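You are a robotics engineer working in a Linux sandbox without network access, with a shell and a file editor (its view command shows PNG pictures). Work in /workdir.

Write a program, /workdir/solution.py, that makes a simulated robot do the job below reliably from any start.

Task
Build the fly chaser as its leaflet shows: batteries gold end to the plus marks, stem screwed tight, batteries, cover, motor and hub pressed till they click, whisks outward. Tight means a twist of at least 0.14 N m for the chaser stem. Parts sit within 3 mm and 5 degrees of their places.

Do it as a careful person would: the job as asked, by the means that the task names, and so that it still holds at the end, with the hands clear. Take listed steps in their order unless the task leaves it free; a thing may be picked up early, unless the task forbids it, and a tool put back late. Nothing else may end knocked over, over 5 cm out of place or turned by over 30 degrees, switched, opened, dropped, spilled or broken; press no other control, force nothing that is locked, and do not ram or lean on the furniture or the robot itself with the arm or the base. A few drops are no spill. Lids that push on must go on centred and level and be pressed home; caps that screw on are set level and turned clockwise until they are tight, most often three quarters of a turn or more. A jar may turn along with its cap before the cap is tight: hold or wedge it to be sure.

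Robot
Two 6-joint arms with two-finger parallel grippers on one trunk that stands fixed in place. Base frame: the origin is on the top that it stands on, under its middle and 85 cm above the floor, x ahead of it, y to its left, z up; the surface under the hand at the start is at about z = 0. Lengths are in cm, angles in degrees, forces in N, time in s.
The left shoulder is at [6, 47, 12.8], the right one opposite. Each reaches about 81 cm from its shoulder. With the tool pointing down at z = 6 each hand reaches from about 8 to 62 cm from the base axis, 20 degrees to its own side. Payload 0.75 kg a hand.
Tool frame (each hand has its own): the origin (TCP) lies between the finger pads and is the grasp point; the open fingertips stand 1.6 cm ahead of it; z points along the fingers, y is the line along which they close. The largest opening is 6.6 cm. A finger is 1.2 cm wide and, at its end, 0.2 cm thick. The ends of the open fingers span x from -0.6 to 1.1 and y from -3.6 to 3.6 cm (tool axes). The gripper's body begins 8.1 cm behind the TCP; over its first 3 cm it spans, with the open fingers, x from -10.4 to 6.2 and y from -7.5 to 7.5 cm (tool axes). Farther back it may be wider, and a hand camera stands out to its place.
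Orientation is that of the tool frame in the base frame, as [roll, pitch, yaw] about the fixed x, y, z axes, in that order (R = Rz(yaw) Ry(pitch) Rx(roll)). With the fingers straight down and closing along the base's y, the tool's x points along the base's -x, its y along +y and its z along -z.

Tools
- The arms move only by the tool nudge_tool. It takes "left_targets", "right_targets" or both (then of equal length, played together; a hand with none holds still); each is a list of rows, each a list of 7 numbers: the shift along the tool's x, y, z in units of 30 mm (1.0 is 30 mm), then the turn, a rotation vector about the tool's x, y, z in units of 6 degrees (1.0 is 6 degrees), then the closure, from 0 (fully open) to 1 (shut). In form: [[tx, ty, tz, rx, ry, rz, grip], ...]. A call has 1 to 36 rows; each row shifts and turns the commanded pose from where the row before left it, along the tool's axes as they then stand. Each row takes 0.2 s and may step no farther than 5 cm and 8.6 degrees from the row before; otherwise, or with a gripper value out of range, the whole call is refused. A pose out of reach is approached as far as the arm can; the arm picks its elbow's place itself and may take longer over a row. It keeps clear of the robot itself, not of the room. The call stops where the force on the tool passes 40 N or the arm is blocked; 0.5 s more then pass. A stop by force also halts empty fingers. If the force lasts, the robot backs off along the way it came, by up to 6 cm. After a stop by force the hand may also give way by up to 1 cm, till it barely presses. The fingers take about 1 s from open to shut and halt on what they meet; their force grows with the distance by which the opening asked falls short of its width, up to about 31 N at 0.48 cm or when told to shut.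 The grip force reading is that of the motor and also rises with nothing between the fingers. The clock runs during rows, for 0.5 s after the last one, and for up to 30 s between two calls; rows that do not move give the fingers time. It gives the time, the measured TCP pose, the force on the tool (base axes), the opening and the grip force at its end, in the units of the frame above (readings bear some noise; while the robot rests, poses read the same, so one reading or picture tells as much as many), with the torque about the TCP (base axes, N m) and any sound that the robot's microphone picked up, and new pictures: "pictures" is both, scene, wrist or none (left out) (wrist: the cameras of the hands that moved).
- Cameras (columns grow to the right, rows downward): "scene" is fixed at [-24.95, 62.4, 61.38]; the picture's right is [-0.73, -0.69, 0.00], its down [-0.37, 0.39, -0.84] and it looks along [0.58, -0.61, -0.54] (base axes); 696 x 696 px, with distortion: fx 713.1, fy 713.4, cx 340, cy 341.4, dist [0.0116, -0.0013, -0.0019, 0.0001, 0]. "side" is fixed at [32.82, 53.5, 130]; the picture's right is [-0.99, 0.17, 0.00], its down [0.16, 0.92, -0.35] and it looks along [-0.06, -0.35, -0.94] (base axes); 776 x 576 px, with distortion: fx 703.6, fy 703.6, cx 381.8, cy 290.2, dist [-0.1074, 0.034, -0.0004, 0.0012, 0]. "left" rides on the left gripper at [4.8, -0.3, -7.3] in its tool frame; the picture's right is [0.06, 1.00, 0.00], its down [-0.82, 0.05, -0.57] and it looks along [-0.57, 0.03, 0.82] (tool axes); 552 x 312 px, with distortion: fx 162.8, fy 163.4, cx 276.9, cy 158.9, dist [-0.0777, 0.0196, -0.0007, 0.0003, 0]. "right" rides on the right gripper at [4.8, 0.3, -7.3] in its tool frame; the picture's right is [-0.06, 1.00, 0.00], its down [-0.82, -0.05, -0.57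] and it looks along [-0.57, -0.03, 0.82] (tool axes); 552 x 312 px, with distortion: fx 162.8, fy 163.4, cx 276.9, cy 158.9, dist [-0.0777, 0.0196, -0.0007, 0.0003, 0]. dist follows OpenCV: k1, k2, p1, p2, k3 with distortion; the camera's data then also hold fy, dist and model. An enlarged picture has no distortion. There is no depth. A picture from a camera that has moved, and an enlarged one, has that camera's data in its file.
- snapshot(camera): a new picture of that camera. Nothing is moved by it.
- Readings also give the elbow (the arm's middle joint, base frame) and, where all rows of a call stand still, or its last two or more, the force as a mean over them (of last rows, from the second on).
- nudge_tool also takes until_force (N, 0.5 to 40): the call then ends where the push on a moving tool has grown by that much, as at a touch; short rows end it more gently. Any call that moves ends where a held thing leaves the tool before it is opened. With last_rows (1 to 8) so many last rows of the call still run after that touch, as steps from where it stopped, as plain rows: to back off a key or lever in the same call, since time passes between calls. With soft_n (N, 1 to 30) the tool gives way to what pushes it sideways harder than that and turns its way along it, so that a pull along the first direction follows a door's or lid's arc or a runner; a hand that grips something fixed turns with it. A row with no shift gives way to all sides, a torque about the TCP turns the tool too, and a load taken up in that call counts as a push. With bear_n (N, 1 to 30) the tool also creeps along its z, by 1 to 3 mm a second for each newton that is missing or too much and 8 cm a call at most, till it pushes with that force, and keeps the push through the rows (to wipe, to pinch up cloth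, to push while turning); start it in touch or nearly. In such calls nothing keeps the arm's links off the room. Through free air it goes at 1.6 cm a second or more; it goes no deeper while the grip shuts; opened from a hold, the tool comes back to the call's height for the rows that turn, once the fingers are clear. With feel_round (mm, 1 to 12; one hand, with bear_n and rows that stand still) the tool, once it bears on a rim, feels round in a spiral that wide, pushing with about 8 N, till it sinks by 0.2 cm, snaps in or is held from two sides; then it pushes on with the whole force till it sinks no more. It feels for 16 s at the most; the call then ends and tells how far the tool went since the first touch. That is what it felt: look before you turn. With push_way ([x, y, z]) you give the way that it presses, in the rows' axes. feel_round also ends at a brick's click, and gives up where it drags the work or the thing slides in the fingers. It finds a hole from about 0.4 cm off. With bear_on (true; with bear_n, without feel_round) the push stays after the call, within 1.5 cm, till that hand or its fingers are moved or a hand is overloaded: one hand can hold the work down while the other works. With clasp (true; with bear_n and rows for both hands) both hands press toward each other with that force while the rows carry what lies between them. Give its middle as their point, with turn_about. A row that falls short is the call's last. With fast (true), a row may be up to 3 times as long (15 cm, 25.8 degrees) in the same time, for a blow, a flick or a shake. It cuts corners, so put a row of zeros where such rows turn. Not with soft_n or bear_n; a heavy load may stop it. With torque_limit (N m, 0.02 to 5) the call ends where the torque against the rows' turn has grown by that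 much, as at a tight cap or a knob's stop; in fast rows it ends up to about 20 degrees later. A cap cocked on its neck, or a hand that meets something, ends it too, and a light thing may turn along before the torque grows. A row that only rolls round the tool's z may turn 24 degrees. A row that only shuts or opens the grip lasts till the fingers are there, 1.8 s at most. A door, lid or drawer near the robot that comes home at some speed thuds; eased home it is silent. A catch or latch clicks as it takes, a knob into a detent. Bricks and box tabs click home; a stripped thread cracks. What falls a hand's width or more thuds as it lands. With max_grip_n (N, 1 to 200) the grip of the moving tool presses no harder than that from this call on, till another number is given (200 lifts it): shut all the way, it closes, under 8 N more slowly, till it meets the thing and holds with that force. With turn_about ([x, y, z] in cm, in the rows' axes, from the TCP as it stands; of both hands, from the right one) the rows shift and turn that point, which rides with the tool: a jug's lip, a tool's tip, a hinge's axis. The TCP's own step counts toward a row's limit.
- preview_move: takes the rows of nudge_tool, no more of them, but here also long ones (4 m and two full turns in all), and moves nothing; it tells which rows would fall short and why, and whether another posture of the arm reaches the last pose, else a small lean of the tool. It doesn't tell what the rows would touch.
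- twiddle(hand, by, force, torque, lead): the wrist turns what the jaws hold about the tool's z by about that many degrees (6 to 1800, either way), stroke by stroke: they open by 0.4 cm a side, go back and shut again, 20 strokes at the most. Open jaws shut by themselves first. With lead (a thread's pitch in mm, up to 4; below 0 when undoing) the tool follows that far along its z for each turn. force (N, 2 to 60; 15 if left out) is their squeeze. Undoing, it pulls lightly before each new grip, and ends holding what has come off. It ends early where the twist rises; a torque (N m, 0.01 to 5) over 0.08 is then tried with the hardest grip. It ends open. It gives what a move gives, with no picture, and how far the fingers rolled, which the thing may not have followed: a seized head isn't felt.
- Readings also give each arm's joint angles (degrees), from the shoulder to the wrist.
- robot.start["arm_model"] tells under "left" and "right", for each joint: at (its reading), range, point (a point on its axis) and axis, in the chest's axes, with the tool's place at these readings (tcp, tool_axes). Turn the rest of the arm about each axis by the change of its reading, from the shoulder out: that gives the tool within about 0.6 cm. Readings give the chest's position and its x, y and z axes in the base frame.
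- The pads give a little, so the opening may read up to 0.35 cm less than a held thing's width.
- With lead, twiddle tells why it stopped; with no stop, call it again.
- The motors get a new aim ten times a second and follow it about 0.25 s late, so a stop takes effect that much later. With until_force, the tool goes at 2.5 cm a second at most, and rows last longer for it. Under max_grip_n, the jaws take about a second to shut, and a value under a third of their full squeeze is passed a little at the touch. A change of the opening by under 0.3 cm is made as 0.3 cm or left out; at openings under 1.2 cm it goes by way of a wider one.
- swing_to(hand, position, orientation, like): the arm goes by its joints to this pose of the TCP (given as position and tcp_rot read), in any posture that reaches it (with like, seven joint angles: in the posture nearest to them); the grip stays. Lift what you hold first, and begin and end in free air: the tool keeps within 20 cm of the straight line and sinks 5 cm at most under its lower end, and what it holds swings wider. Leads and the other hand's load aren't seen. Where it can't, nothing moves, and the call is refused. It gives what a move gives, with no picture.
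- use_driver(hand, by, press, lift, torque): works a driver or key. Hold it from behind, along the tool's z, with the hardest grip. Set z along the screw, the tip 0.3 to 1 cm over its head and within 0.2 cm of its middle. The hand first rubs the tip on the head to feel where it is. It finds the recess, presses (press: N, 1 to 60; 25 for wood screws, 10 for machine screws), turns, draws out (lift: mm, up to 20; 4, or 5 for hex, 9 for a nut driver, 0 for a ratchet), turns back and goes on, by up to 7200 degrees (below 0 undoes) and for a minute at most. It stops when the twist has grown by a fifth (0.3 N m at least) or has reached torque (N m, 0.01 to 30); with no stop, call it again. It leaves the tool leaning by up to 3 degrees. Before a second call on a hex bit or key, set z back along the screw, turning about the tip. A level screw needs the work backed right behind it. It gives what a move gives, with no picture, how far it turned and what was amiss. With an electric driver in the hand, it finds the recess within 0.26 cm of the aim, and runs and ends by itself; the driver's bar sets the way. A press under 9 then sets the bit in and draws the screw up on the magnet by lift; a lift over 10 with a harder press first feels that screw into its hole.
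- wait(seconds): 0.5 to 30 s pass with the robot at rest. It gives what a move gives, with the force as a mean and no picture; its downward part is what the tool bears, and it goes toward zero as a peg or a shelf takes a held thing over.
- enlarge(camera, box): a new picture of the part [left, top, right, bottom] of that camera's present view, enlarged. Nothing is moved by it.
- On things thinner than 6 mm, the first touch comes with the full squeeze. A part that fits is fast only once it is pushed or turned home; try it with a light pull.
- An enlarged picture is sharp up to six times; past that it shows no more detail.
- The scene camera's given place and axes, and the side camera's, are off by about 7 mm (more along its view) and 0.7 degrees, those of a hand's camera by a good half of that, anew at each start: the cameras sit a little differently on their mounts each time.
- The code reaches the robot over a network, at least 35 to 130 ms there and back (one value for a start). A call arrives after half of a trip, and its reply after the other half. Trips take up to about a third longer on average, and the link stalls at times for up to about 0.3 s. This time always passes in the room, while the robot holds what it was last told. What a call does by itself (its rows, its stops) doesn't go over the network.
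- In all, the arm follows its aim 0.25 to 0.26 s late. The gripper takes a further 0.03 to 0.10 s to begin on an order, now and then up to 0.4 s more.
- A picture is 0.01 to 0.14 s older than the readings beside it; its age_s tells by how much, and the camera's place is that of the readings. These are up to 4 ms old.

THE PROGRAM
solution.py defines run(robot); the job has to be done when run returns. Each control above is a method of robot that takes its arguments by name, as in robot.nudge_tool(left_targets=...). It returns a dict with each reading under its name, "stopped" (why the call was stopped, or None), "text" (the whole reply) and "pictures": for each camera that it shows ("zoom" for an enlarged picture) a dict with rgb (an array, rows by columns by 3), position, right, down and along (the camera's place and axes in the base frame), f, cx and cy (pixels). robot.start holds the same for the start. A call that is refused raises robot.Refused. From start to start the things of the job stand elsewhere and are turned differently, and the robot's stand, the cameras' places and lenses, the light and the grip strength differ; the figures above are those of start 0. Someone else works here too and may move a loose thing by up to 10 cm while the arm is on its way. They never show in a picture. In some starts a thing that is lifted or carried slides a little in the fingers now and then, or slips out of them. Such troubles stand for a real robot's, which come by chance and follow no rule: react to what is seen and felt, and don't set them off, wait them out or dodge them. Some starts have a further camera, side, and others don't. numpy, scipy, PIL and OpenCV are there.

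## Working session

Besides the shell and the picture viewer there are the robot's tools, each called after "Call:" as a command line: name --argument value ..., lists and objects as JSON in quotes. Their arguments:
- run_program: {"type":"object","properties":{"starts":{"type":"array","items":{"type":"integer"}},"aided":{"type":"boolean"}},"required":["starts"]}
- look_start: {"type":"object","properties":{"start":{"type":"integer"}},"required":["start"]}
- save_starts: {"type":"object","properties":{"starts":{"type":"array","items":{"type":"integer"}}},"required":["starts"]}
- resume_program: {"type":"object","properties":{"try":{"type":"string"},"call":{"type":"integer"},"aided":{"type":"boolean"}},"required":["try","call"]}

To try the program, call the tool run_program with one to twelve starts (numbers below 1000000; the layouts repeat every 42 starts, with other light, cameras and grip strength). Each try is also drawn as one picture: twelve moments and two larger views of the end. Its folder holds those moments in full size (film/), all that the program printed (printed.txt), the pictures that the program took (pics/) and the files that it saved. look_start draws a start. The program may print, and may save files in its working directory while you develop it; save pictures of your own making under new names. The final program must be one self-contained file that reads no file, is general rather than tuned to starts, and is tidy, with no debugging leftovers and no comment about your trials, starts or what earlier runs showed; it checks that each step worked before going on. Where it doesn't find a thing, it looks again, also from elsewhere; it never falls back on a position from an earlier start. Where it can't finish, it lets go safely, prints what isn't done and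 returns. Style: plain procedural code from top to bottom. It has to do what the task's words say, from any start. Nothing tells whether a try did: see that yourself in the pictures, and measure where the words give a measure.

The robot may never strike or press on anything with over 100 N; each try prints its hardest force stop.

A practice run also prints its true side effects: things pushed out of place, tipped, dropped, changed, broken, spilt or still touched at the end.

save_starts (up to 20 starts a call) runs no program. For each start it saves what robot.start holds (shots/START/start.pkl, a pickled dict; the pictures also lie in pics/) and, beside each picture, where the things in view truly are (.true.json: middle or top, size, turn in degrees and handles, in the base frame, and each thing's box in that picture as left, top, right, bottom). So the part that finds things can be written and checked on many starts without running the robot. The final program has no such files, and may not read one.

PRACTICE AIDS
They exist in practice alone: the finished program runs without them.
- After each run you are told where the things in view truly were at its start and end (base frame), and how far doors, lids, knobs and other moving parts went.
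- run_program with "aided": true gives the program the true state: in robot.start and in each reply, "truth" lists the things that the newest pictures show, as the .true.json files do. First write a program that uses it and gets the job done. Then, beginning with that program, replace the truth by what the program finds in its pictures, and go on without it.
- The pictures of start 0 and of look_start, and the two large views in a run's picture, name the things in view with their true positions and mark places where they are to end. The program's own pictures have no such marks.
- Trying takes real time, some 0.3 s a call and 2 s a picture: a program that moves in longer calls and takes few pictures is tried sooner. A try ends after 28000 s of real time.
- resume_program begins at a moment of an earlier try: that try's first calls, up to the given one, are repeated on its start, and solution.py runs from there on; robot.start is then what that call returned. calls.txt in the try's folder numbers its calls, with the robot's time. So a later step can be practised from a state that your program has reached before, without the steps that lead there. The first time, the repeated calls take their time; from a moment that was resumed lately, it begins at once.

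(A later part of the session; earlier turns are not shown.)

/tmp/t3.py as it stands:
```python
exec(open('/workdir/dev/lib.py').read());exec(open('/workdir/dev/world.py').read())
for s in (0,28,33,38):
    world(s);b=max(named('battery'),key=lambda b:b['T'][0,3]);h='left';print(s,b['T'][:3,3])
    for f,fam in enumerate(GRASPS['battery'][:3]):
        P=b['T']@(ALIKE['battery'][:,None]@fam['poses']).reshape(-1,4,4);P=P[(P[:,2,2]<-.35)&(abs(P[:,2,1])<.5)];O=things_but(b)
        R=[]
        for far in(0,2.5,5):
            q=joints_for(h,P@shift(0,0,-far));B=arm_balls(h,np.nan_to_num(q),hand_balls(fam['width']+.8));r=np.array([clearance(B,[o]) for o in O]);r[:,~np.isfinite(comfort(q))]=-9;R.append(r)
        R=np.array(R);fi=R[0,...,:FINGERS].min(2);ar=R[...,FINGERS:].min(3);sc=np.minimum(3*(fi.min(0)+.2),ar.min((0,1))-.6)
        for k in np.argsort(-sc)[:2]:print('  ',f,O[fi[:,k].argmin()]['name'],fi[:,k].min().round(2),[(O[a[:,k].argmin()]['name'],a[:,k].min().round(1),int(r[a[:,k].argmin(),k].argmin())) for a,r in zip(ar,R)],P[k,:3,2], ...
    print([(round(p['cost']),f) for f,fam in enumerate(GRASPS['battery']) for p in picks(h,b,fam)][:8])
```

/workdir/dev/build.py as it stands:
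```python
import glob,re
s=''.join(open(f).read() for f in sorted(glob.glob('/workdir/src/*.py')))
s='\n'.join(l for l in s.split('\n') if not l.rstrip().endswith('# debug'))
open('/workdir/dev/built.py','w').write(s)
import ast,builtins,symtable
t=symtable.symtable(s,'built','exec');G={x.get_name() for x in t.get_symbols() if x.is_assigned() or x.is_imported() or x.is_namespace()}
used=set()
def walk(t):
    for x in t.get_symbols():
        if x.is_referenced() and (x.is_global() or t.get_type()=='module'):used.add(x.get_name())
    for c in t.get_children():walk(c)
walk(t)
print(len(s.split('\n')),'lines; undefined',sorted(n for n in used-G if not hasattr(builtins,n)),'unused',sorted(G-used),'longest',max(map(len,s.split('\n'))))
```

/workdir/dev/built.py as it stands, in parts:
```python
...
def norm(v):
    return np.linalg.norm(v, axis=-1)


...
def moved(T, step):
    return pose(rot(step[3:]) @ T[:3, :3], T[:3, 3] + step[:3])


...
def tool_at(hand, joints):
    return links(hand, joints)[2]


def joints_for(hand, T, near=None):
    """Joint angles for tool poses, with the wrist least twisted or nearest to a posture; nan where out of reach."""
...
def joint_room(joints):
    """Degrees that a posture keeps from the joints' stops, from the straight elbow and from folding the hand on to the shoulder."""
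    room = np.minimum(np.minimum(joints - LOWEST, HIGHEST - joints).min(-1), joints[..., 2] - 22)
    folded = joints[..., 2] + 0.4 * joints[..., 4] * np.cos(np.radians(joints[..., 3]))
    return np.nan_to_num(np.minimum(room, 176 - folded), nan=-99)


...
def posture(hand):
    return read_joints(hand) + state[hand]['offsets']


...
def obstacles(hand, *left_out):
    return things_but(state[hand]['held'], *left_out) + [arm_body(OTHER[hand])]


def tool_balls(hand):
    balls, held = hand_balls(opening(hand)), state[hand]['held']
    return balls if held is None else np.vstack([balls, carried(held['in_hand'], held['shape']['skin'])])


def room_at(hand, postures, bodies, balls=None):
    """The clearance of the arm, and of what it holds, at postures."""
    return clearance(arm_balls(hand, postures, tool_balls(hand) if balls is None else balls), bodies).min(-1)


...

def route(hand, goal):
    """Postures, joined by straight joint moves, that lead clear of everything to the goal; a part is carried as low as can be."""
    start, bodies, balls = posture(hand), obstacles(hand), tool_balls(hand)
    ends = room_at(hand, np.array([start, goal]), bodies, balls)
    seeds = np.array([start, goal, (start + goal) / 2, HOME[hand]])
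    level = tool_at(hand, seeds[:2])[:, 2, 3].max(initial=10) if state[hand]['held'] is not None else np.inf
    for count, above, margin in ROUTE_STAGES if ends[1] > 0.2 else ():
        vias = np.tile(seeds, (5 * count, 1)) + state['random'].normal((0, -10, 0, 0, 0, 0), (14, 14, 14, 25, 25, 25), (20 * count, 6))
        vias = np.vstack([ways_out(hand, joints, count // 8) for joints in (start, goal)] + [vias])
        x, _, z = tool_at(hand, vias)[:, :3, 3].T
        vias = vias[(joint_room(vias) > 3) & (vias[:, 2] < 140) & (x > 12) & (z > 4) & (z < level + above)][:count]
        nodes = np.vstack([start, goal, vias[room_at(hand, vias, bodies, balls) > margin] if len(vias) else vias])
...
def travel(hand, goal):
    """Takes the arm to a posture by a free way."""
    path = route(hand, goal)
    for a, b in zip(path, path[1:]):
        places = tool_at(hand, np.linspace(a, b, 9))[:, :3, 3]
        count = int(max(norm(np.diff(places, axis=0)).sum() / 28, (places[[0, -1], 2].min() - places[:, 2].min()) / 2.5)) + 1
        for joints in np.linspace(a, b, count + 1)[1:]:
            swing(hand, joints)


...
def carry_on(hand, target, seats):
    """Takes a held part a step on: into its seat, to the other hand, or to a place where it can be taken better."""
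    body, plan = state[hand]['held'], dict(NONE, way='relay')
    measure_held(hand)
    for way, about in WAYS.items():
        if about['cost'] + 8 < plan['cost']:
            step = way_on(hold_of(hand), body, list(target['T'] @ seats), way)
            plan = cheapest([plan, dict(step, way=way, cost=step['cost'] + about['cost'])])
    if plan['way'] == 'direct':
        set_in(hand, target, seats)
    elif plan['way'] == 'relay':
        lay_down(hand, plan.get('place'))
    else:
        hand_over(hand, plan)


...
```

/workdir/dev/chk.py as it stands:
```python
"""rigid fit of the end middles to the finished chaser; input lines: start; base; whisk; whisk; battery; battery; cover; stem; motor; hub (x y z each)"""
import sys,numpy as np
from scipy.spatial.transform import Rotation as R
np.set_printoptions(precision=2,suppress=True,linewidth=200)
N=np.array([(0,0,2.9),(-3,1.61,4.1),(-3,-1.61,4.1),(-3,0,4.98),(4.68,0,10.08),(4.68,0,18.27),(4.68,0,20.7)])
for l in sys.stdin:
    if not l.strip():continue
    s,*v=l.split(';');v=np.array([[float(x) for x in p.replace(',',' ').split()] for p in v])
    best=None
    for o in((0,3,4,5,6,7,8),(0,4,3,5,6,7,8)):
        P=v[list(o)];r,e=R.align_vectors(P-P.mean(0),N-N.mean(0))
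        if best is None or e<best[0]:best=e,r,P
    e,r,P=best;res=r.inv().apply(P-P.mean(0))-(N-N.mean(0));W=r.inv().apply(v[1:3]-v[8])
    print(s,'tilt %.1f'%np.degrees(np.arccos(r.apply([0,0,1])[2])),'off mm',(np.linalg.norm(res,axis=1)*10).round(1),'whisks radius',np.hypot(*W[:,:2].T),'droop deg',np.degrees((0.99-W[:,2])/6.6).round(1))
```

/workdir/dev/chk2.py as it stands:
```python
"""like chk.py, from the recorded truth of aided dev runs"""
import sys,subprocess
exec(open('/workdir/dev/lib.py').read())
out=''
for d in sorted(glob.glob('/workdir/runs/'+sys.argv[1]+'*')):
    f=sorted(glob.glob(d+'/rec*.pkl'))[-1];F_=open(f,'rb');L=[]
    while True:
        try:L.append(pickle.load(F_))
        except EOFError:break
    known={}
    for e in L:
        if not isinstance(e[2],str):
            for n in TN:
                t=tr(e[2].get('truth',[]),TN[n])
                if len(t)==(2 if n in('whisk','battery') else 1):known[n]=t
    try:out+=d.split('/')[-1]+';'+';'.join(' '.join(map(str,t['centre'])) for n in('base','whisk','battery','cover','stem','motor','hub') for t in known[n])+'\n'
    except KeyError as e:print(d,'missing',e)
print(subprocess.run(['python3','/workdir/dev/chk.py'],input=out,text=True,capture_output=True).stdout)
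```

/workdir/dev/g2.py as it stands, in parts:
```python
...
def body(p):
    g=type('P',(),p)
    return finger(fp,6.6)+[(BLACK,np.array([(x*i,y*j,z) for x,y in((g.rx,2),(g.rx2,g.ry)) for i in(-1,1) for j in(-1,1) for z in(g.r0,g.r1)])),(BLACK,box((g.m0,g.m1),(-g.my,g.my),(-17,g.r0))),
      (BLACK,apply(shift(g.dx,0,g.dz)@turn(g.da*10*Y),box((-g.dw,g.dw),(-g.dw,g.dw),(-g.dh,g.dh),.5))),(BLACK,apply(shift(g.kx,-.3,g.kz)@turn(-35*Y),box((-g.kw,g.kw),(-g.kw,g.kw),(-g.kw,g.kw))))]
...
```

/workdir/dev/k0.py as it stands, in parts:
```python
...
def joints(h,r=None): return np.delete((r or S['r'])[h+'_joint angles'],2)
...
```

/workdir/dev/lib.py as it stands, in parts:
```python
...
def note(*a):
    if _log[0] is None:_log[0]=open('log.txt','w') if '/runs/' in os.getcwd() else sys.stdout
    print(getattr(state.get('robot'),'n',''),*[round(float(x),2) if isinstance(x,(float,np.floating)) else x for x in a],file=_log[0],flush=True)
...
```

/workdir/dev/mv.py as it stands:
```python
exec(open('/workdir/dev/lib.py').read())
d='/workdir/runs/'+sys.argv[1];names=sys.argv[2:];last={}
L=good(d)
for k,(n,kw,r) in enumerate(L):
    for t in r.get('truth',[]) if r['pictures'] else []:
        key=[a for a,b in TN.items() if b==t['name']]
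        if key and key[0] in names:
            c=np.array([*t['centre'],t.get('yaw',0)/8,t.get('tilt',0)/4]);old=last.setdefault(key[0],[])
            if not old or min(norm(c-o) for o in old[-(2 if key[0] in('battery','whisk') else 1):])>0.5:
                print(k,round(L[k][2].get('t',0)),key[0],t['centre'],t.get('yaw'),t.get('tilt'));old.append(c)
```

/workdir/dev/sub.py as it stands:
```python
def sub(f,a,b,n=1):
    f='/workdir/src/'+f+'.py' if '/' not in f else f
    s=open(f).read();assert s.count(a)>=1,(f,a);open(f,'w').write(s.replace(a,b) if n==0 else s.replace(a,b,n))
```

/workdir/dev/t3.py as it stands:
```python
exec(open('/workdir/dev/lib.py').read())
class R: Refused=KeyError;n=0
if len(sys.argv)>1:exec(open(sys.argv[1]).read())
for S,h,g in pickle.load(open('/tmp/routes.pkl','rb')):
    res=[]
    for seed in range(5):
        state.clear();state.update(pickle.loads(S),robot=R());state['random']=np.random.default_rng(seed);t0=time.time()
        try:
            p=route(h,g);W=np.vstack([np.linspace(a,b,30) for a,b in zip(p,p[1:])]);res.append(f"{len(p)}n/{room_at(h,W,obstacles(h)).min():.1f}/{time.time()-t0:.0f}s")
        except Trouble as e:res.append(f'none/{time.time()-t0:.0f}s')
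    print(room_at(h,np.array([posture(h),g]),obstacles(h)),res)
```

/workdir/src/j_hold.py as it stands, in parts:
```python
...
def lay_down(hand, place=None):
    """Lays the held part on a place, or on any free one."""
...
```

```bash
cd /workdir; cat > /tmp/e1.py <<'E'
exec(open('/workdir/dev/sub.py').read())
sub('e_move','''def route(hand, goal):
    """Postures, joined by straight joint moves, that lead clear of everything to the goal; a part is carried as low as can be."""
    start, bodies, balls = posture(hand), obstacles(hand), tool_balls(hand)
''','''def wriggle(hand, joints):
    """Postures that lead by small steps from the open to one that lies in a tight place."""
    bodies, balls, random = obstacles(hand), tool_balls(hand), state['random']
    nodes, parents, rooms = joints[None], np.zeros(1, int), room_at(hand, joints[None], bodies, balls)
    for _ in range(70):
        if rooms.max() > 3.5:
            break
        poses = tool_at(hand, nodes)
        picks = np.argsort(-rooms - 0.15 * norm((poses - poses[0])[:, :3, 3]) - random.uniform(0, 2, len(nodes)))[:30].repeat(5)
        steps = joints_for(hand, np.array([moved(T, random.normal(0, (1, 1, 1, 3, 3, 6))) for T in poses[picks]]), nodes[picks])
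        keep = (joint_room(steps) > 3) & (abs(steps - nodes[picks]).max(1) < 20)
        picks, steps = picks[keep], steps[keep]
        room = room_at(hand, np.array([steps, (steps + nodes[picks]) / 2]), bodies, balls).min(0)
        keep = room > np.minimum(rooms[picks], 1.4)
        nodes, parents, rooms = np.vstack([nodes, steps[keep]]), np.r_[parents, picks[keep]], np.r_[rooms, room[keep]]
    chain = [rooms.argmax()]
    while chain[-1]:
        chain.append(parents[chain[-1]])
    return nodes[chain]


def route(hand, start, goal):
    """Postures, joined by straight joint moves, that lead clear of everything to the goal; a part is carried as low as can be."""
    bodies, balls = obstacles(hand), tool_balls(hand)
''')
sub('e_move','''    path = route(hand, goal)
''','''    try:
        path = route(hand, posture(hand), goal)
    except NoWay:
        note('wriggle')  # debug
        if room_at(hand, goal, obstacles(hand)) < 0.2:
            raise
        way_out, way_in = wriggle(hand, posture(hand)), wriggle(hand, goal)
        path = np.vstack([way_out[:0:-1], route(hand, way_out[0], way_in[0]), way_in[1:]])
''')
sub('k_job',"""    elif plan['way'] == 'relay':
        lay_down(hand, plan.get('place'))
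""","""    elif plan['way'] == 'relay':
        lay_down(hand, plan.get('place'))
        body['troubles'] = 0
""")
E
python3 /tmp/e1.py; grep -n 'route(' src/*.py; cat > /tmp/w1.py <<'E'
_route=route
def route(hand,goal):
    try:return _route(hand,posture(hand),goal)
    except NoWay:
        a,b=wriggle(hand,posture(hand)),wriggle(hand,goal)
        return np.vstack([a[:0:-1],_route(hand,a[0],b[0]),b[1:]])
E
python3 dev/t3.py /tmp/w1.py
```

```text
src/e_move.py:287:def route(hand, start, goal):
src/e_move.py:325:        path = route(hand, posture(hand), goal)
src/e_move.py:331:        path = np.vstack([way_out[:0:-1], route(hand, way_out[0], way_in[0]), way_in[1:]])
[4.   1.54] ['none/28s', '25n/1.5/18s', 'none/29s', '25n/1.5/19s', 'none/25s']
[4.   1.54] ['none/28s', '25n/1.5/18s', 'none/29s', '25n/1.5/18s', 'none/25s']
[4.   1.83] ['15n/1.7/12s', '13n/1.4/11s', '12n/1.6/11s', '11n/1.7/10s', '13n/1.7/12s']
[4.   2.58] ['4n/2.5/1s', '4n/2.6/1s', '4n/2.5/2s', '4n/2.6/1s', '4n/2.5/1s']
[1.57 4.  ] ['12n/1.4/7s', '10n/1.5/7s', '10n/1.5/7s', '12n/1.6/7s', '13n/1.4/8s']
[1.57 4.  ] ['12n/1.4/6s', '10n/1.5/6s', '5n/1.6/1s', '4n/1.6/5s', '13n/1.4/7s']
[3.1  2.32] ['4n/2.3/1s', '4n/2.3/2s', '4n/2.3/1s', '4n/2.3/1s', '5n/2.3/1s']
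[3.1  2.52] ['5n/2.5/1s', '5n/2.5/3s', '3n/1.5/7s', '4n/2.5/2s', '5n/2.5/2s']
```

```bash
cd /workdir; python3 dev/build.py; grep -n "def wriggle\|def route\|def travel\|far_socket_first\|PRESSES" src/*.py | cut -c1-140; cat solution.py; rm -rf /tmp/src_073; cp -r src /tmp/src_073; ls runs | tail -3
```

```text
2374 lines; undefined [] unused ['clear_of_hand', 'run'] longest 148
src/e_move.py:266:def wriggle(hand, joints):
src/e_move.py:287:def route(hand, start, goal):
src/e_move.py:322:def travel(hand, goal):
src/k_job.py:8:PRESSES = dict(battery=2, cover=4, motor=4, hub=4)  # the parts that click, and within how many presses they should
src/k_job.py:140:    entered = entered and (fast or tries < PRESSES.get(name, np.inf))
src/k_job.py:194:def far_socket_first(hub):
src/k_job.py:207:        far_socket_first(target)
src/k_job.py:234:    fitted_parts = [part for part in chaser() if part['name'] in PRESSES]
exec(open('/workdir/dev/lib.py').read())
def run(robot): run_job(Rec(robot))
072_start5683
072_start5729
072_start5778
```

Call:
run_program --starts '[5799,5859,5903,5950,5995,6040]' --aided true

```text
start 5799: the program ran to its end; ended at 1274 s after 1193 calls; force stops 2, the hardest at 44 N; side effects: none; picture: runs/073_start5799/film.png
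truly, at the start (base frame, cm): fly chaser base middle [27.1, 12.9, 2.9], turned 12.0 degrees; pink fly whisk middle [32.2, 27.4, 2.4], turned -90.0 degrees; pink fly whisk middle [40.5, 18.4, 1.2], turned -99.0 degrees; chaser battery middle [27.8, 25.9, 1.5], turned 95.0 degrees; chaser battery middle [21.9, 37.6, 1.4], turned -78.0 degrees; battery cover middle [27.4, -9.4, 2.8], turned -113.0 degrees; chaser stem middle [37.7, -9.0, 7.5], turned 90.0 degrees; motor head middle [42.0, -4.1, 2.4], turned -111.0 degrees; red rotor hub middle [34.4, -24.0, 1.6], turned 27.0 degrees; fly chaser leaflet middle [56.8, -4.6, 13.3], turned -90.0 degrees; small parts board middle [32.2, 6.0, 1.6], turned -90.0 degrees; market dial scale pan middle [56.8, 29.0, 20.3], slid to 0.0 (shut 0.0, open 1.6); order card middle [28.0, -32.0, 0.0], turned -90.0 degrees; market dial scale middle [56.5, 29.1, 8.5], turned -102.0 degrees; cookie can lid middle [26.5, 43.5, 0.2], turned 90.0 degrees; impulse bag sealer press arm middle [55.0, -41.4, 13.2], turned to -24.0 degrees (shut -24.0, open 0.0)
truly, at the end (base frame, cm): fly chaser base middle [27.2, 13.0, 2.9], turned 12.0 degrees; pink fly whisk middle [37.4, 7.4, 21.4], turned -50.0 degrees; pink fly whisk middle [26.1, 20.6, 21.4], turned 131.0 degrees; chaser battery middle [24.6, 10.7, 4.1], turned 13.0 degrees; chaser battery middle [24.0, 13.9, 4.1], turned 12.0 degrees; battery cover middle [24.3, 12.3, 5.0], turned 12.0 degrees; chaser stem middle [31.7, 13.9, 10.1], turned -136.0 degrees; motor head middle [31.7, 13.9, 18.3], turned -124.0 degrees; red rotor hub middle [31.8, 14.0, 20.7], turned 131.0 degrees; cookie can lid middle [26.5, 43.5, 0.2], turned 90.0 degrees; order card middle [28.0, -32.0, 0.0],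 turned -90.0 degrees; empty cookie can middle [27.0, 54.0, 5.0], turned 90.0 degrees; wafer rolls bag middle [32.0, -48.9, 1.3]; cookie can lid middle [27.0, 65.0, 10.2], turned 90.0 degrees; market dial scale pan middle [56.8, 29.0, 20.3], slid to 0.0 (shut 0.0, open 1.6); label printer print button middle [51.0, 44.5, 7.8], slid to -0.0 (shut 0.0, open 0.2)
truly, parts that move: market dial scale pan slides from 0 (shut) to 16 (open) mm: 0 at the start, 0 to 0 on the way, 0 at the end; impulse bag sealer press arm turns from -24 (shut) to 0 (open) degrees: -24 at the start, -24 to -24 on the way, -24 at the end; label printer print button slides from 0 (shut) to 2 (open) mm: -0 at the start, -0 to -0 on the way, -0 at the end; label printer roll cover turns from 0 (shut) to 100 (open) degrees: -0 at the start, -0 to -0 on the way, -0 at the end; impulse bag sealer film dial turns from 0 (shut) to 90 (open) degrees: 0 at the start, 0 to 0 on the way, 0 at the end
battery: the battery is not where it should be

start 5859: the program ran to its end; ended at 1159 s after 1034 calls; force stops 0; side effects: none; picture: runs/073_start5859/film.png
truly, at the start (base frame, cm): fly chaser base middle [22.3, 16.8, 2.9], turned 123.0 degrees; pink fly whisk middle [31.5, 34.1, 2.4], turned -102.0 degrees; pink fly whisk middle [45.9, 40.4, 1.2], turned -95.0 degrees; chaser battery middle [34.5, 52.5, 0.7], turned -32.0 degrees; chaser battery middle [14.8, 31.3, 0.7], turned 105.0 degrees; battery cover middle [26.0, 1.9, 2.8], turned 81.0 degrees; chaser stem middle [37.7, 1.0, 7.5], turned 90.0 degrees; motor head middle [41.9, -2.7, 2.4], turned 121.0 degrees; red rotor hub middle [29.5, -6.6, 1.6], turned -179.0 degrees; impulse bag sealer film dial middle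 [49.9, -49.5, 5.6], turned to 0.0 degrees (shut 0.0, open 90.0); wafer rolls bag middle [31.9, -38.9, 1.3]; impulse bag sealer press arm middle [55.0, -31.4, 13.2], turned to -24.0 degrees (shut -24.0, open 0.0); impulse bag sealer middle [50.0, -35.0, 4.3], turned -90.0 degrees; market dial scale pan middle [55.2, 40.2, 20.3], slid to 0.0 (shut 0.0, open 1.6); ribbon reel middle [47.0, -65.0, 1.1], turned 90.0 degrees; cookie can lid middle [26.5, 53.5, 0.2], turned 90.0 degrees
truly, at the end (base frame, cm): fly chaser base middle [22.2, 16.9, 2.9], turned 122.0 degrees; pink fly whisk middle [11.5, 18.1, 21.4], turned -162.0 degrees; pink fly whisk middle [28.0, 23.4, 21.4], turned 18.0 degrees; chaser battery middle [22.5, 13.5, 4.1], turned 121.0 degrees; chaser battery middle [25.2, 15.2, 4.1], turned 123.0 degrees; battery cover middle [23.8, 14.4, 5.0], turned -58.0 degrees; chaser stem middle [19.7, 20.8, 10.1], turned -62.0 degrees; motor head middle [19.7, 20.8, 18.3], turned -109.0 degrees; red rotor hub middle [19.7, 20.8, 20.7], turned 18.0 degrees; wafer rolls bag middle [31.9, -38.9, 1.3]; cookie can lid middle [26.5, 53.5, 0.2], turned 90.0 degrees; market dial scale pan middle [55.9, 40.8, 20.3], slid to 0.0 (shut 0.0, open 1.6); order card middle [28.0, -22.0, 0.0], turned -90.0 degrees; impulse bag sealer press arm middle [55.0, -31.4, 13.2], turned to -24.0 degrees (shut -24.0, open 0.0); small parts board middle [32.2, 16.1, 1.6], turned -90.0 degrees; empty cookie can middle [27.0, 64.0, 5.0], turned 90.0 degrees
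truly, parts that move: impulse bag sealer film dial turns from 0 (shut) to 90 (open) degrees: 0 at the start, 0 to 0 on the way, 0 at the end; impulse bag sealer press arm turns from -24 (shut) to 0 (open) degrees: -24 at the start, -24 to -24 on the way, -24 at the end; market dial scale pan slides from 0 (shut) to 16 (open) mm: 0 at the start, 0 to 0 on the way, 0 at the end; label printer print button slides from 0 (shut) to 2 (open) mm: -0 at the start, -0 to -0 on the way, -0 at the end; label printer roll cover turns from 0 (shut) to 100 (open) degrees: -0 at the start, -0 to -0 on the way, -0 at the end

start 5903: the program ran to its end; ended at 1221 s after 1122 calls; force stops 0; side effects: none; picture: runs/073_start5903/film.png
truly, at the start (base frame, cm): fly chaser base middle [25.0, 6.2, 2.8], turned -172.0 degrees; pink fly whisk middle [25.2, 20.0, 1.5], turned 171.0 degrees; pink fly whisk middle [43.0, 29.8, 1.5], turned 131.0 degrees; chaser battery middle [41.1, 18.6, 1.5], turned -20.0 degrees; chaser battery middle [19.5, 24.6, 1.3], turned 14.0 degrees; battery cover middle [20.0, -9.3, 2.7], turned 57.0 degrees; chaser stem middle [37.7, -9.0, 7.5], turned 90.0 degrees; motor head middle [39.8, -16.6, 2.4], turned 53.0 degrees; red rotor hub middle [19.9, -25.1, 1.4], turned -164.0 degrees; fly chaser leaflet middle [56.3, -4.0, 13.3], turned -88.0 degrees; small parts board middle [32.2, 6.0, 1.6], turned -90.0 degrees; order card middle [28.0, -32.0, 0.0], turned -90.0 degrees; market dial scale pan middle [62.5, 27.8, 20.3], slid to 0.0 (shut 0.0, open 1.6); cookie can lid middle [26.5, 43.5, 0.2], turned 90.0 degrees; label printer print button middle [51.0, 44.5, 7.8], slid to -0.0 (shut 0.0, open 0.2); impulse bag sealer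 press arm middle [55.0, -41.4, 13.2], turned to -24.0 degrees (shut -24.0, open 0.0)
truly, at the end (base frame, cm): fly chaser base middle [24.8, 6.3, 2.8], turned -174.0 degrees; pink fly whisk middle [20.9, 14.4, 21.2], turned 82.0 degrees; pink fly whisk middle [18.5, -2.8, 21.2], turned -98.0 degrees; chaser battery middle [27.6, 8.3, 4.1], turned -174.0 degrees; chaser battery middle [27.9, 5.0, 4.1], turned -173.0 degrees; battery cover middle [27.7, 6.6, 4.9], turned 7.0 degrees; chaser stem middle [20.0, 5.8, 9.9], turned 145.0 degrees; motor head middle [19.8, 5.8, 18.0], turned -146.0 degrees; red rotor hub middle [19.7, 5.8, 20.5], turned 82.0 degrees; cookie can lid middle [26.5, 43.5, 0.2], turned 90.0 degrees; order card middle [28.0, -32.0, 0.0], turned -90.0 degrees; empty cookie can middle [27.0, 54.0, 5.0], turned 90.0 degrees; wafer rolls bag middle [32.0, -48.9, 1.3]; cookie can lid middle [27.0, 65.0, 10.2], turned 90.0 degrees; impulse bag sealer press arm middle [55.0, -41.4, 13.2], turned to -24.0 degrees (shut -24.0, open 0.0); label printer print button middle [51.0, 44.5, 7.8], slid to -0.0 (shut 0.0, open 0.2)
truly, parts that move: market dial scale pan slides from 0 (shut) to 16 (open) mm: 0 at the start, 0 to 0 on the way, 0 at the end; label printer print button slides from 0 (shut) to 2 (open) mm: -0 at the start, -0 to -0 on the way, -0 at the end; impulse bag sealer press arm turns from -24 (shut) to 0 (open) degrees: -24 at the start, -24 to -24 on the way, -24 at the end; label printer roll cover turns from 0 (shut) to 100 (open) degrees: -0 at the start, -0 to -0 on the way, -0 at the end; impulse bag sealer film dial turns from 0 (shut) to 90 (open) degrees: 0 at the start, 0 to 0 on the way, 0 at the end
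whisk: the whisk does not show in the fingers
whisk: the whisk does not show in the fingers
whisk: the whisk does not show in the fingers

start 5950: the program ran to its end; ended at 1254 s after 1122 calls; force stops 0; side effects: none; picture: runs/073_start5950/film.png
truly, at the start (base frame, cm): fly chaser base middle [27.4, 3.6, 2.9], turned -179.0 degrees; pink fly whisk middle [31.7, 27.5, 2.2], turned 76.0 degrees; pink fly whisk middle [38.7, 27.4, 2.4], turned -90.0 degrees; chaser battery middle [50.3, 23.0, 0.7], turned 80.0 degrees; chaser battery middle [22.2, 29.9, 1.5], turned 114.0 degrees; battery cover middle [23.7, -11.0, 2.8], turned -162.0 degrees; chaser stem middle [37.7, -9.0, 7.5], turned 90.0 degrees; motor head middle [46.9, -8.9, 1.6], turned 0.0 degrees; red rotor hub middle [31.3, -24.2, 1.6], turned -163.0 degrees; market dial scale pan middle [59.8, 28.6, 20.3], slid to -0.0 (shut 0.0, open 1.6); market dial scale middle [59.4, 28.5, 8.5], turned -77.0 degrees; label printer print button middle [51.0, 44.5, 7.8], slid to -0.0 (shut 0.0, open 0.2); small parts board middle [32.2, 6.0, 1.6], turned -90.0 degrees; fly chaser leaflet middle [58.0, -4.5, 13.3], turned -90.0 degrees; label printer roll cover middle [58.3, 47.0, 10.4], turned to -0.0 degrees (shut 0.0, open 100.0); label printer middle [53.2, 47.0, 5.1], turned -90.0 degrees
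truly, at the end (base frame, cm): fly chaser base middle [27.3, 3.8, 2.9], turned 180.0 degrees; pink fly whisk middle [24.7, -4.7, 21.4], turned -76.0 degrees; pink fly whisk middle [20.7, 12.2, 21.5], turned 104.0 degrees; chaser battery middle [30.2, 2.2, 4.1], turned 180.0 degrees; chaser battery middle [30.3, 5.4, 4.1], turned -180.0 degrees; battery cover middle [30.3, 3.8, 5.0], turned 0.0 degrees; chaser stem middle [22.7, 3.8, 10.1], turned 161.0 degrees; motor head middle [22.7, 3.8, 18.3], turned -40.0 degrees; red rotor hub middle [22.7, 3.8, 20.7], turned 104.0 degrees; cookie can lid middle [26.5, 43.5, 0.2], turned 90.0 degrees; order card middle [28.0, -32.0, 0.0], turned -90.0 degrees; empty cookie can middle [27.0, 54.0, 5.0], turned 90.0 degrees; wafer rolls bag middle [32.0, -48.9, 1.3]; cookie can lid middle [27.0, 65.0, 10.2], turned 90.0 degrees; impulse bag sealer press arm middle [55.0, -41.4, 13.2], turned to -24.0 degrees (shut -24.0, open 0.0); label printer print button middle [51.0, 44.5, 7.8], slid to -0.0 (shut 0.0, open 0.2)
truly, parts that move: market dial scale pan slides from 0 (shut) to 16 (open) mm: -0 at the start, -0 to -0 on the way, -0 at the end; label printer print button slides from 0 (shut) to 2 (open) mm: -0 at the start, -0 to -0 on the way, -0 at the end; label printer roll cover turns from 0 (shut) to 100 (open) degrees: -0 at the start, -0 to -0 on the way, -0 at the end; impulse bag sealer press arm turns from -24 (shut) to 0 (open) degrees: -24 at the start, -24 to -24 on the way, -24 at the end; impulse bag sealer film dial turns from 0 (shut) to 90 (open) degrees: 0 at the start, 0 to 0 on the way, 0 at the end
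battery: the fingers do not get at the battery
battery: no grasp brings the battery to its place
battery: no grasp brings the battery to its place

start 5995: the program ran to its end; ended at 1121 s after 985 calls; force stops 0; side effects: none; picture: runs/073_start5995/film.png
truly, at the start (base frame, cm): fly chaser base middle [33.4, 6.6, 2.9], turned 139.0 degrees; pink fly whisk middle [32.2, 27.3, 2.4], turned -90.0 degrees; pink fly whisk middle [42.8, 25.4, 0.8], turned 106.0 degrees; chaser battery middle [24.5, 35.8, 1.5], turned 108.0 degrees; chaser battery middle [26.8, 25.7, 1.5], turned -4.0 degrees; battery cover middle [29.8, -8.2, 2.8], turned -117.0 degrees; chaser stem middle [37.7, -9.0, 7.5], turned 90.0 degrees; motor head middle [42.4, -20.5, 2.4], turned 131.0 degrees; red rotor hub middle [31.5, -21.2, 1.6], turned -19.0 degrees; small parts board middle [32.2, 6.0, 1.6], turned -90.0 degrees; fly chaser leaflet middle [58.0, -4.2, 13.3], turned -91.0 degrees; market dial scale pan middle [58.5, 29.9, 20.3], slid to 0.0 (shut 0.0, open 1.6); order card middle [28.0, -32.0, 0.0], turned -90.0 degrees; market dial scale middle [58.2, 30.0, 8.5], turned -96.0 degrees; cookie can lid middle [26.5, 43.5, 0.2], turned 90.0 degrees; label printer print button middle [51.0, 44.5, 7.8], slid to -0.0 (shut 0.0, open 0.2)
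truly, at the end (base frame, cm): fly chaser base middle [33.4, 6.7, 2.9], turned 139.0 degrees; pink fly whisk middle [25.3, 2.4, 21.4], turned -122.0 degrees; pink fly whisk middle [34.5, 17.1, 21.4], turned 58.0 degrees; chaser battery middle [34.6, 3.5, 4.1], turned 138.0 degrees; chaser battery middle [36.7, 5.9, 4.1], turned 139.0 degrees; battery cover middle [35.7, 4.7, 5.0], turned -41.0 degrees; chaser stem middle [30.0, 9.8, 10.1], turned 143.0 degrees; motor head middle [30.0, 9.8, 18.3], turned -81.0 degrees; red rotor hub middle [29.9, 9.8, 20.7], turned -122.0 degrees; cookie can lid middle [26.5, 43.5, 0.2], turned 90.0 degrees; order card middle [28.0, -32.0, 0.0], turned -90.0 degrees; empty cookie can middle [27.0, 54.0, 5.0], turned 90.0 degrees; wafer rolls bag middle [31.9, -48.9, 1.3]; cookie can lid middle [27.0, 65.0, 10.2], turned 90.0 degrees; label printer print button middle [51.0, 44.5, 7.8], slid to -0.0 (shut 0.0, open 0.2); impulse bag sealer press arm middle [55.0, -41.4, 13.2], turned to -24.0 degrees (shut -24.0, open 0.0)
truly, parts that move: market dial scale pan slides from 0 (shut) to 16 (open) mm: 0 at the start, 0 to 0 on the way, 0 at the end; label printer print button slides from 0 (shut) to 2 (open) mm: -0 at the start, -0 to -0 on the way, -0 at the end; impulse bag sealer press arm turns from -24 (shut) to 0 (open) degrees: -24 at the start, -24 to -24 on the way, -24 at the end; label printer roll cover turns from 0 (shut) to 100 (open) degrees: -0 at the start, -0 to -0 on the way, -0 at the end; impulse bag sealer film dial turns from 0 (shut) to 90 (open) degrees: 0 at the start, 0 to 0 on the way, 0 at the end

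start 6040: the program ran to its end; ended at 1041 s after 994 calls; force stops 0; side effects: none; picture: runs/073_start6040/film.png
truly, at the start (base frame, cm): fly chaser base middle [16.3, -1.0, 2.7], turned -172.0 degrees; pink fly whisk middle [30.0, 36.1, 0.8], turned 71.0 degrees; pink fly whisk middle [36.7, 21.7, 1.2], turned -87.0 degrees; chaser battery middle [22.1, 39.0, 0.7], turned -166.0 degrees; chaser battery middle [21.4, 27.9, 1.5], turned -154.0 degrees; battery cover middle [29.1, -18.1, 2.8], turned 41.0 degrees; chaser stem middle [32.7, -9.0, 7.5], turned 90.0 degrees; motor head middle [37.2, -16.8, 2.4], turned 172.0 degrees; red rotor hub middle [14.6, -17.2, 1.3], turned 54.0 degrees; market dial scale pan middle [50.8, 28.0, 20.3], slid to 0.0 (shut 0.0, open 1.6); market dial scale middle [50.4, 27.9, 8.5], turned -79.0 degrees; small parts board middle [27.2, 6.0, 1.6], turned -90.0 degrees; fly chaser leaflet middle [53.0, -4.5, 13.3], turned -90.0 degrees; order card middle [23.0, -32.0, 0.0], turned -90.0 degrees; label printer print button middle [46.0, 44.5, 7.8], slid to -0.0 (shut 0.0, open 0.2); cookie can lid middle [21.4, 43.8, 0.2], turned 89.0 degrees
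truly, at the end (base frame, cm): fly chaser base middle [16.0, -0.8, 2.7], turned -175.0 degrees; pink fly whisk middle [11.8, 7.4, 21.2], turned 85.0 degrees; pink fly whisk middle [10.2, -9.9, 20.9], turned -95.0 degrees; chaser battery middle [19.1, -2.2, 4.1], turned -176.0 degrees; chaser battery middle [18.9, 1.0, 4.1], turned -175.0 degrees; battery cover middle [18.9, -0.6, 4.9], turned 5.0 degrees; chaser stem middle [11.2, -1.2, 9.7], turned 99.0 degrees; motor head middle [11.0, -1.2, 17.9], turned 17.0 degrees; red rotor hub middle [11.0, -1.2, 20.4], turned -95.0 degrees; market dial scale pan middle [50.8, 28.0, 20.3], slid to 0.0 (shut 0.0, open 1.6); cookie can lid middle [21.4, 43.8, 0.2], turned 89.0 degrees; order card middle [23.0, -32.0, 0.0], turned -90.0 degrees; impulse bag sealer press arm middle [50.0, -41.4, 13.2], turned to -24.0 degrees (shut -24.0, open 0.0); wafer rolls bag middle [27.0, -48.9, 1.3]; empty cookie can middle [22.0, 54.0, 5.0], turned 90.0 degrees; label printer print button middle [46.0, 44.5, 7.8], slid to -0.0 (shut 0.0, open 0.2)
truly, parts that move: market dial scale pan slides from 0 (shut) to 16 (open) mm: 0 at the start, 0 to 0 on the way, 0 at the end; label printer print button slides from 0 (shut) to 2 (open) mm: -0 at the start, -0 to -0 on the way, -0 at the end; impulse bag sealer press arm turns from -24 (shut) to 0 (open) degrees: -24 at the start, -24 to -24 on the way, -24 at the end; label printer roll cover turns from 0 (shut) to 100 (open) degrees: -0 at the start, -0 to -0 on the way, -0 at the end; impulse bag sealer film dial turns from 0 (shut) to 90 (open) degrees: 0 at the start, 0 to 0 on the way, 0 at the end
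motor: the motor is not where it should be
```

```bash
cd /workdir && ls && ls dev src && python3 dev/build.py && wc -l dev/built.py && python3 dev/chk2.py 073
```

```text
dev
pics
runs
shots
solution.py
src
start0
dev:
__pycache__
aim.py
at.py
att.py
build.py
built.py
c1.py
c2.py
c3.py
c4.py
cal.pkl
cal1.py
cal2.py
cal3.py
chk.py
chk2.py
crop.py
drop.py
fr1.py
full.py
g1.py
g2.py
holder.py
jr.py
jumps.py
k0.py
lib.py
lp.py
lp2.py
m.py
m_base.py
m_finger.py
m_parts.py
m_room.py
m_whisk.py
marg.py
mont.py
mv.py
off.py
p1.py
pl.py
queue.txt
r1.py
replay.py
s.sh
sag.py
shapes_p.py
show.py
sol_066.py
stiff.py
sub.py
sum.sh
t.py
t1.py
t2.py
t3.py
tab.py
tab2.py
tru.py
truth.pkl
tw.py
v.py
why.py
world.py
x_motor.py

src:
a_math.py
b_shapes.py
c_fit.py
d_arm.py
e_move.py
f_look.py
g_find.py
h_room.py
i_grasp.py
j_hold.py
j_seat.py
k_job.py
2374 lines; undefined [] unused ['clear_of_hand', 'run'] longest 148
2373 dev/built.py
073_start5799 tilt 0.2 off mm [0.6 0.6 0.4 0.4 0.8 0.7 0.8] whisks radius [8.66 8.72] droop deg [2.7 2.3]
073_start5859 tilt 0.1 off mm [0.2 0.2 0.4 0.5 0.2 0.1 0.2] whisks radius [8.63 8.7 ] droop deg [2.5 2.5]
073_start5903 tilt 1.4 off mm [0.1 0.4 0.8 0.6 0.4 0.6 0.3] whisks radius [8.69 8.68] droop deg [2.8 2.2]
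073_start5950 tilt 0.3 off mm [0.2 0.9 0.1 0.3 0.6 0.1 0.3] whisks radius [8.73 8.64] droop deg [2.3 1.9]
073_start5995 tilt 0.1 off mm [0.3 0.1 0.4 0.4 0.5 0.5 0.6] whisks radius [8.71 8.63] droop deg [2.4 2.6]
073_start6040 tilt 1.4 off mm [0.5 1.  1.  0.8 0.9 0.8 0.8] whisks radius [8.64 8.73] droop deg [2.1 3.8]
```

```bash
cd /workdir && python3 dev/mv.py 073_start5859 scale | head -40; cat dev/chk.py
```

```text
14 0 scale [54.8, 40.2, 8.5] -94.0 0
907 0 scale [55.6, 40.9, 8.5] -94.0 0
"""rigid fit of the end middles to the finished chaser; input lines: start; base; whisk; whisk; battery; battery; cover; stem; motor; hub (x y z each)"""
import sys,numpy as np
from scipy.spatial.transform import Rotation as R
np.set_printoptions(precision=2,suppress=True,linewidth=200)
N=np.array([(0,0,2.9),(-3,1.61,4.1),(-3,-1.61,4.1),(-3,0,4.98),(4.68,0,10.08),(4.68,0,18.27),(4.68,0,20.7)])
for l in sys.stdin:
    if not l.strip():continue
    s,*v=l.split(';');v=np.array([[float(x) for x in p.replace(',',' ').split()] for p in v])
    best=None
    for o in((0,3,4,5,6,7,8),(0,4,3,5,6,7,8)):
        P=v[list(o)];r,e=R.align_vectors(P-P.mean(0),N-N.mean(0))
        if best is None or e<best[0]:best=e,r,P
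    e,r,P=best;res=r.inv().apply(P-P.mean(0))-(N-N.mean(0));W=r.inv().apply(v[1:3]-v[8])
    print(s,'tilt %.1f'%np.degrees(np.arccos(r.apply([0,0,1])[2])),'off mm',(np.linalg.norm(res,axis=1)*10).round(1),'whisks radius',np.hypot(*W[:,:2].T),'droop deg',np.degrees((0.99-W[:,2])/6.6).round(1))
```

```bash
cd /workdir && ls runs | tail -8 && ls runs/073_start5859 && wc -l runs/073_start5859/*.txt && head -80 runs/073_start5859/printed.txt
```

```text
072_start5729
072_start5778
073_start5799
073_start5859
073_start5903
073_start5950
073_start5995
073_start6040
calls.txt
ck_0102_stock.pkl
ck_0129_battery.pkl
ck_0174_battery.pkl
ck_0184_battery_home.pkl
ck_0212_battery.pkl
ck_0256_battery.pkl
ck_0265_battery_home.pkl
ck_0291_cover.pkl
ck_0347_cover.pkl
ck_0356_cover_home.pkl
ck_0384_stem.pkl
ck_0423_stem.pkl
ck_0509_stem.pkl
ck_0516_stem_home.pkl
ck_0545_motor.pkl
ck_0590_motor.pkl
ck_0631_motor.pkl
ck_0669_motor.pkl
ck_0676_motor_home.pkl
ck_0708_hub.pkl
ck_0747_hub.pkl
ck_0784_hub.pkl
ck_0791_hub_home.pkl
ck_0816_whisk.pkl
ck_0863_whisk.pkl
ck_0873_whisk_home.pkl
ck_0905_whisk.pkl
ck_0942_whisk.pkl
ck_0984_whisk.pkl
ck_1021_whisk.pkl
ck_1030_whisk_home.pkl
film
film.png
fit0137_001.jpg
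fit0144_002.jpg
fit0148_003.jpg
fit0164_004.jpg
fit0222_005.jpg
fit0228_006.jpg
fit0232_007.jpg
fit0244_008.jpg
fit0302_009.jpg
fit0308_010.jpg
fit0317_011.jpg
fit0329_012.jpg
fit0395_013.jpg
fit0401_014.jpg
fit0405_015.jpg
fit0420_016.jpg
fit0554_017.jpg
fit0559_018.jpg
fit0564_019.jpg
fit0582_020.jpg
fit0717_021.jpg
fit0723_022.jpg
fit0731_023.jpg
fit0741_024.jpg
fit0827_025.jpg
fit0833_026.jpg
fit0844_027.jpg
fit0856_028.jpg
fit0995_029.jpg
fit1001_030.jpg
fit1005_031.jpg
fit1014_032.jpg
log.txt
pics
printed.txt
rec.pkl
rec1.pkl
rec2.pkl
solution.py
 1034 runs/073_start5859/calls.txt
  288 runs/073_start5859/log.txt
    0 runs/073_start5859/printed.txt
 1322 total
```

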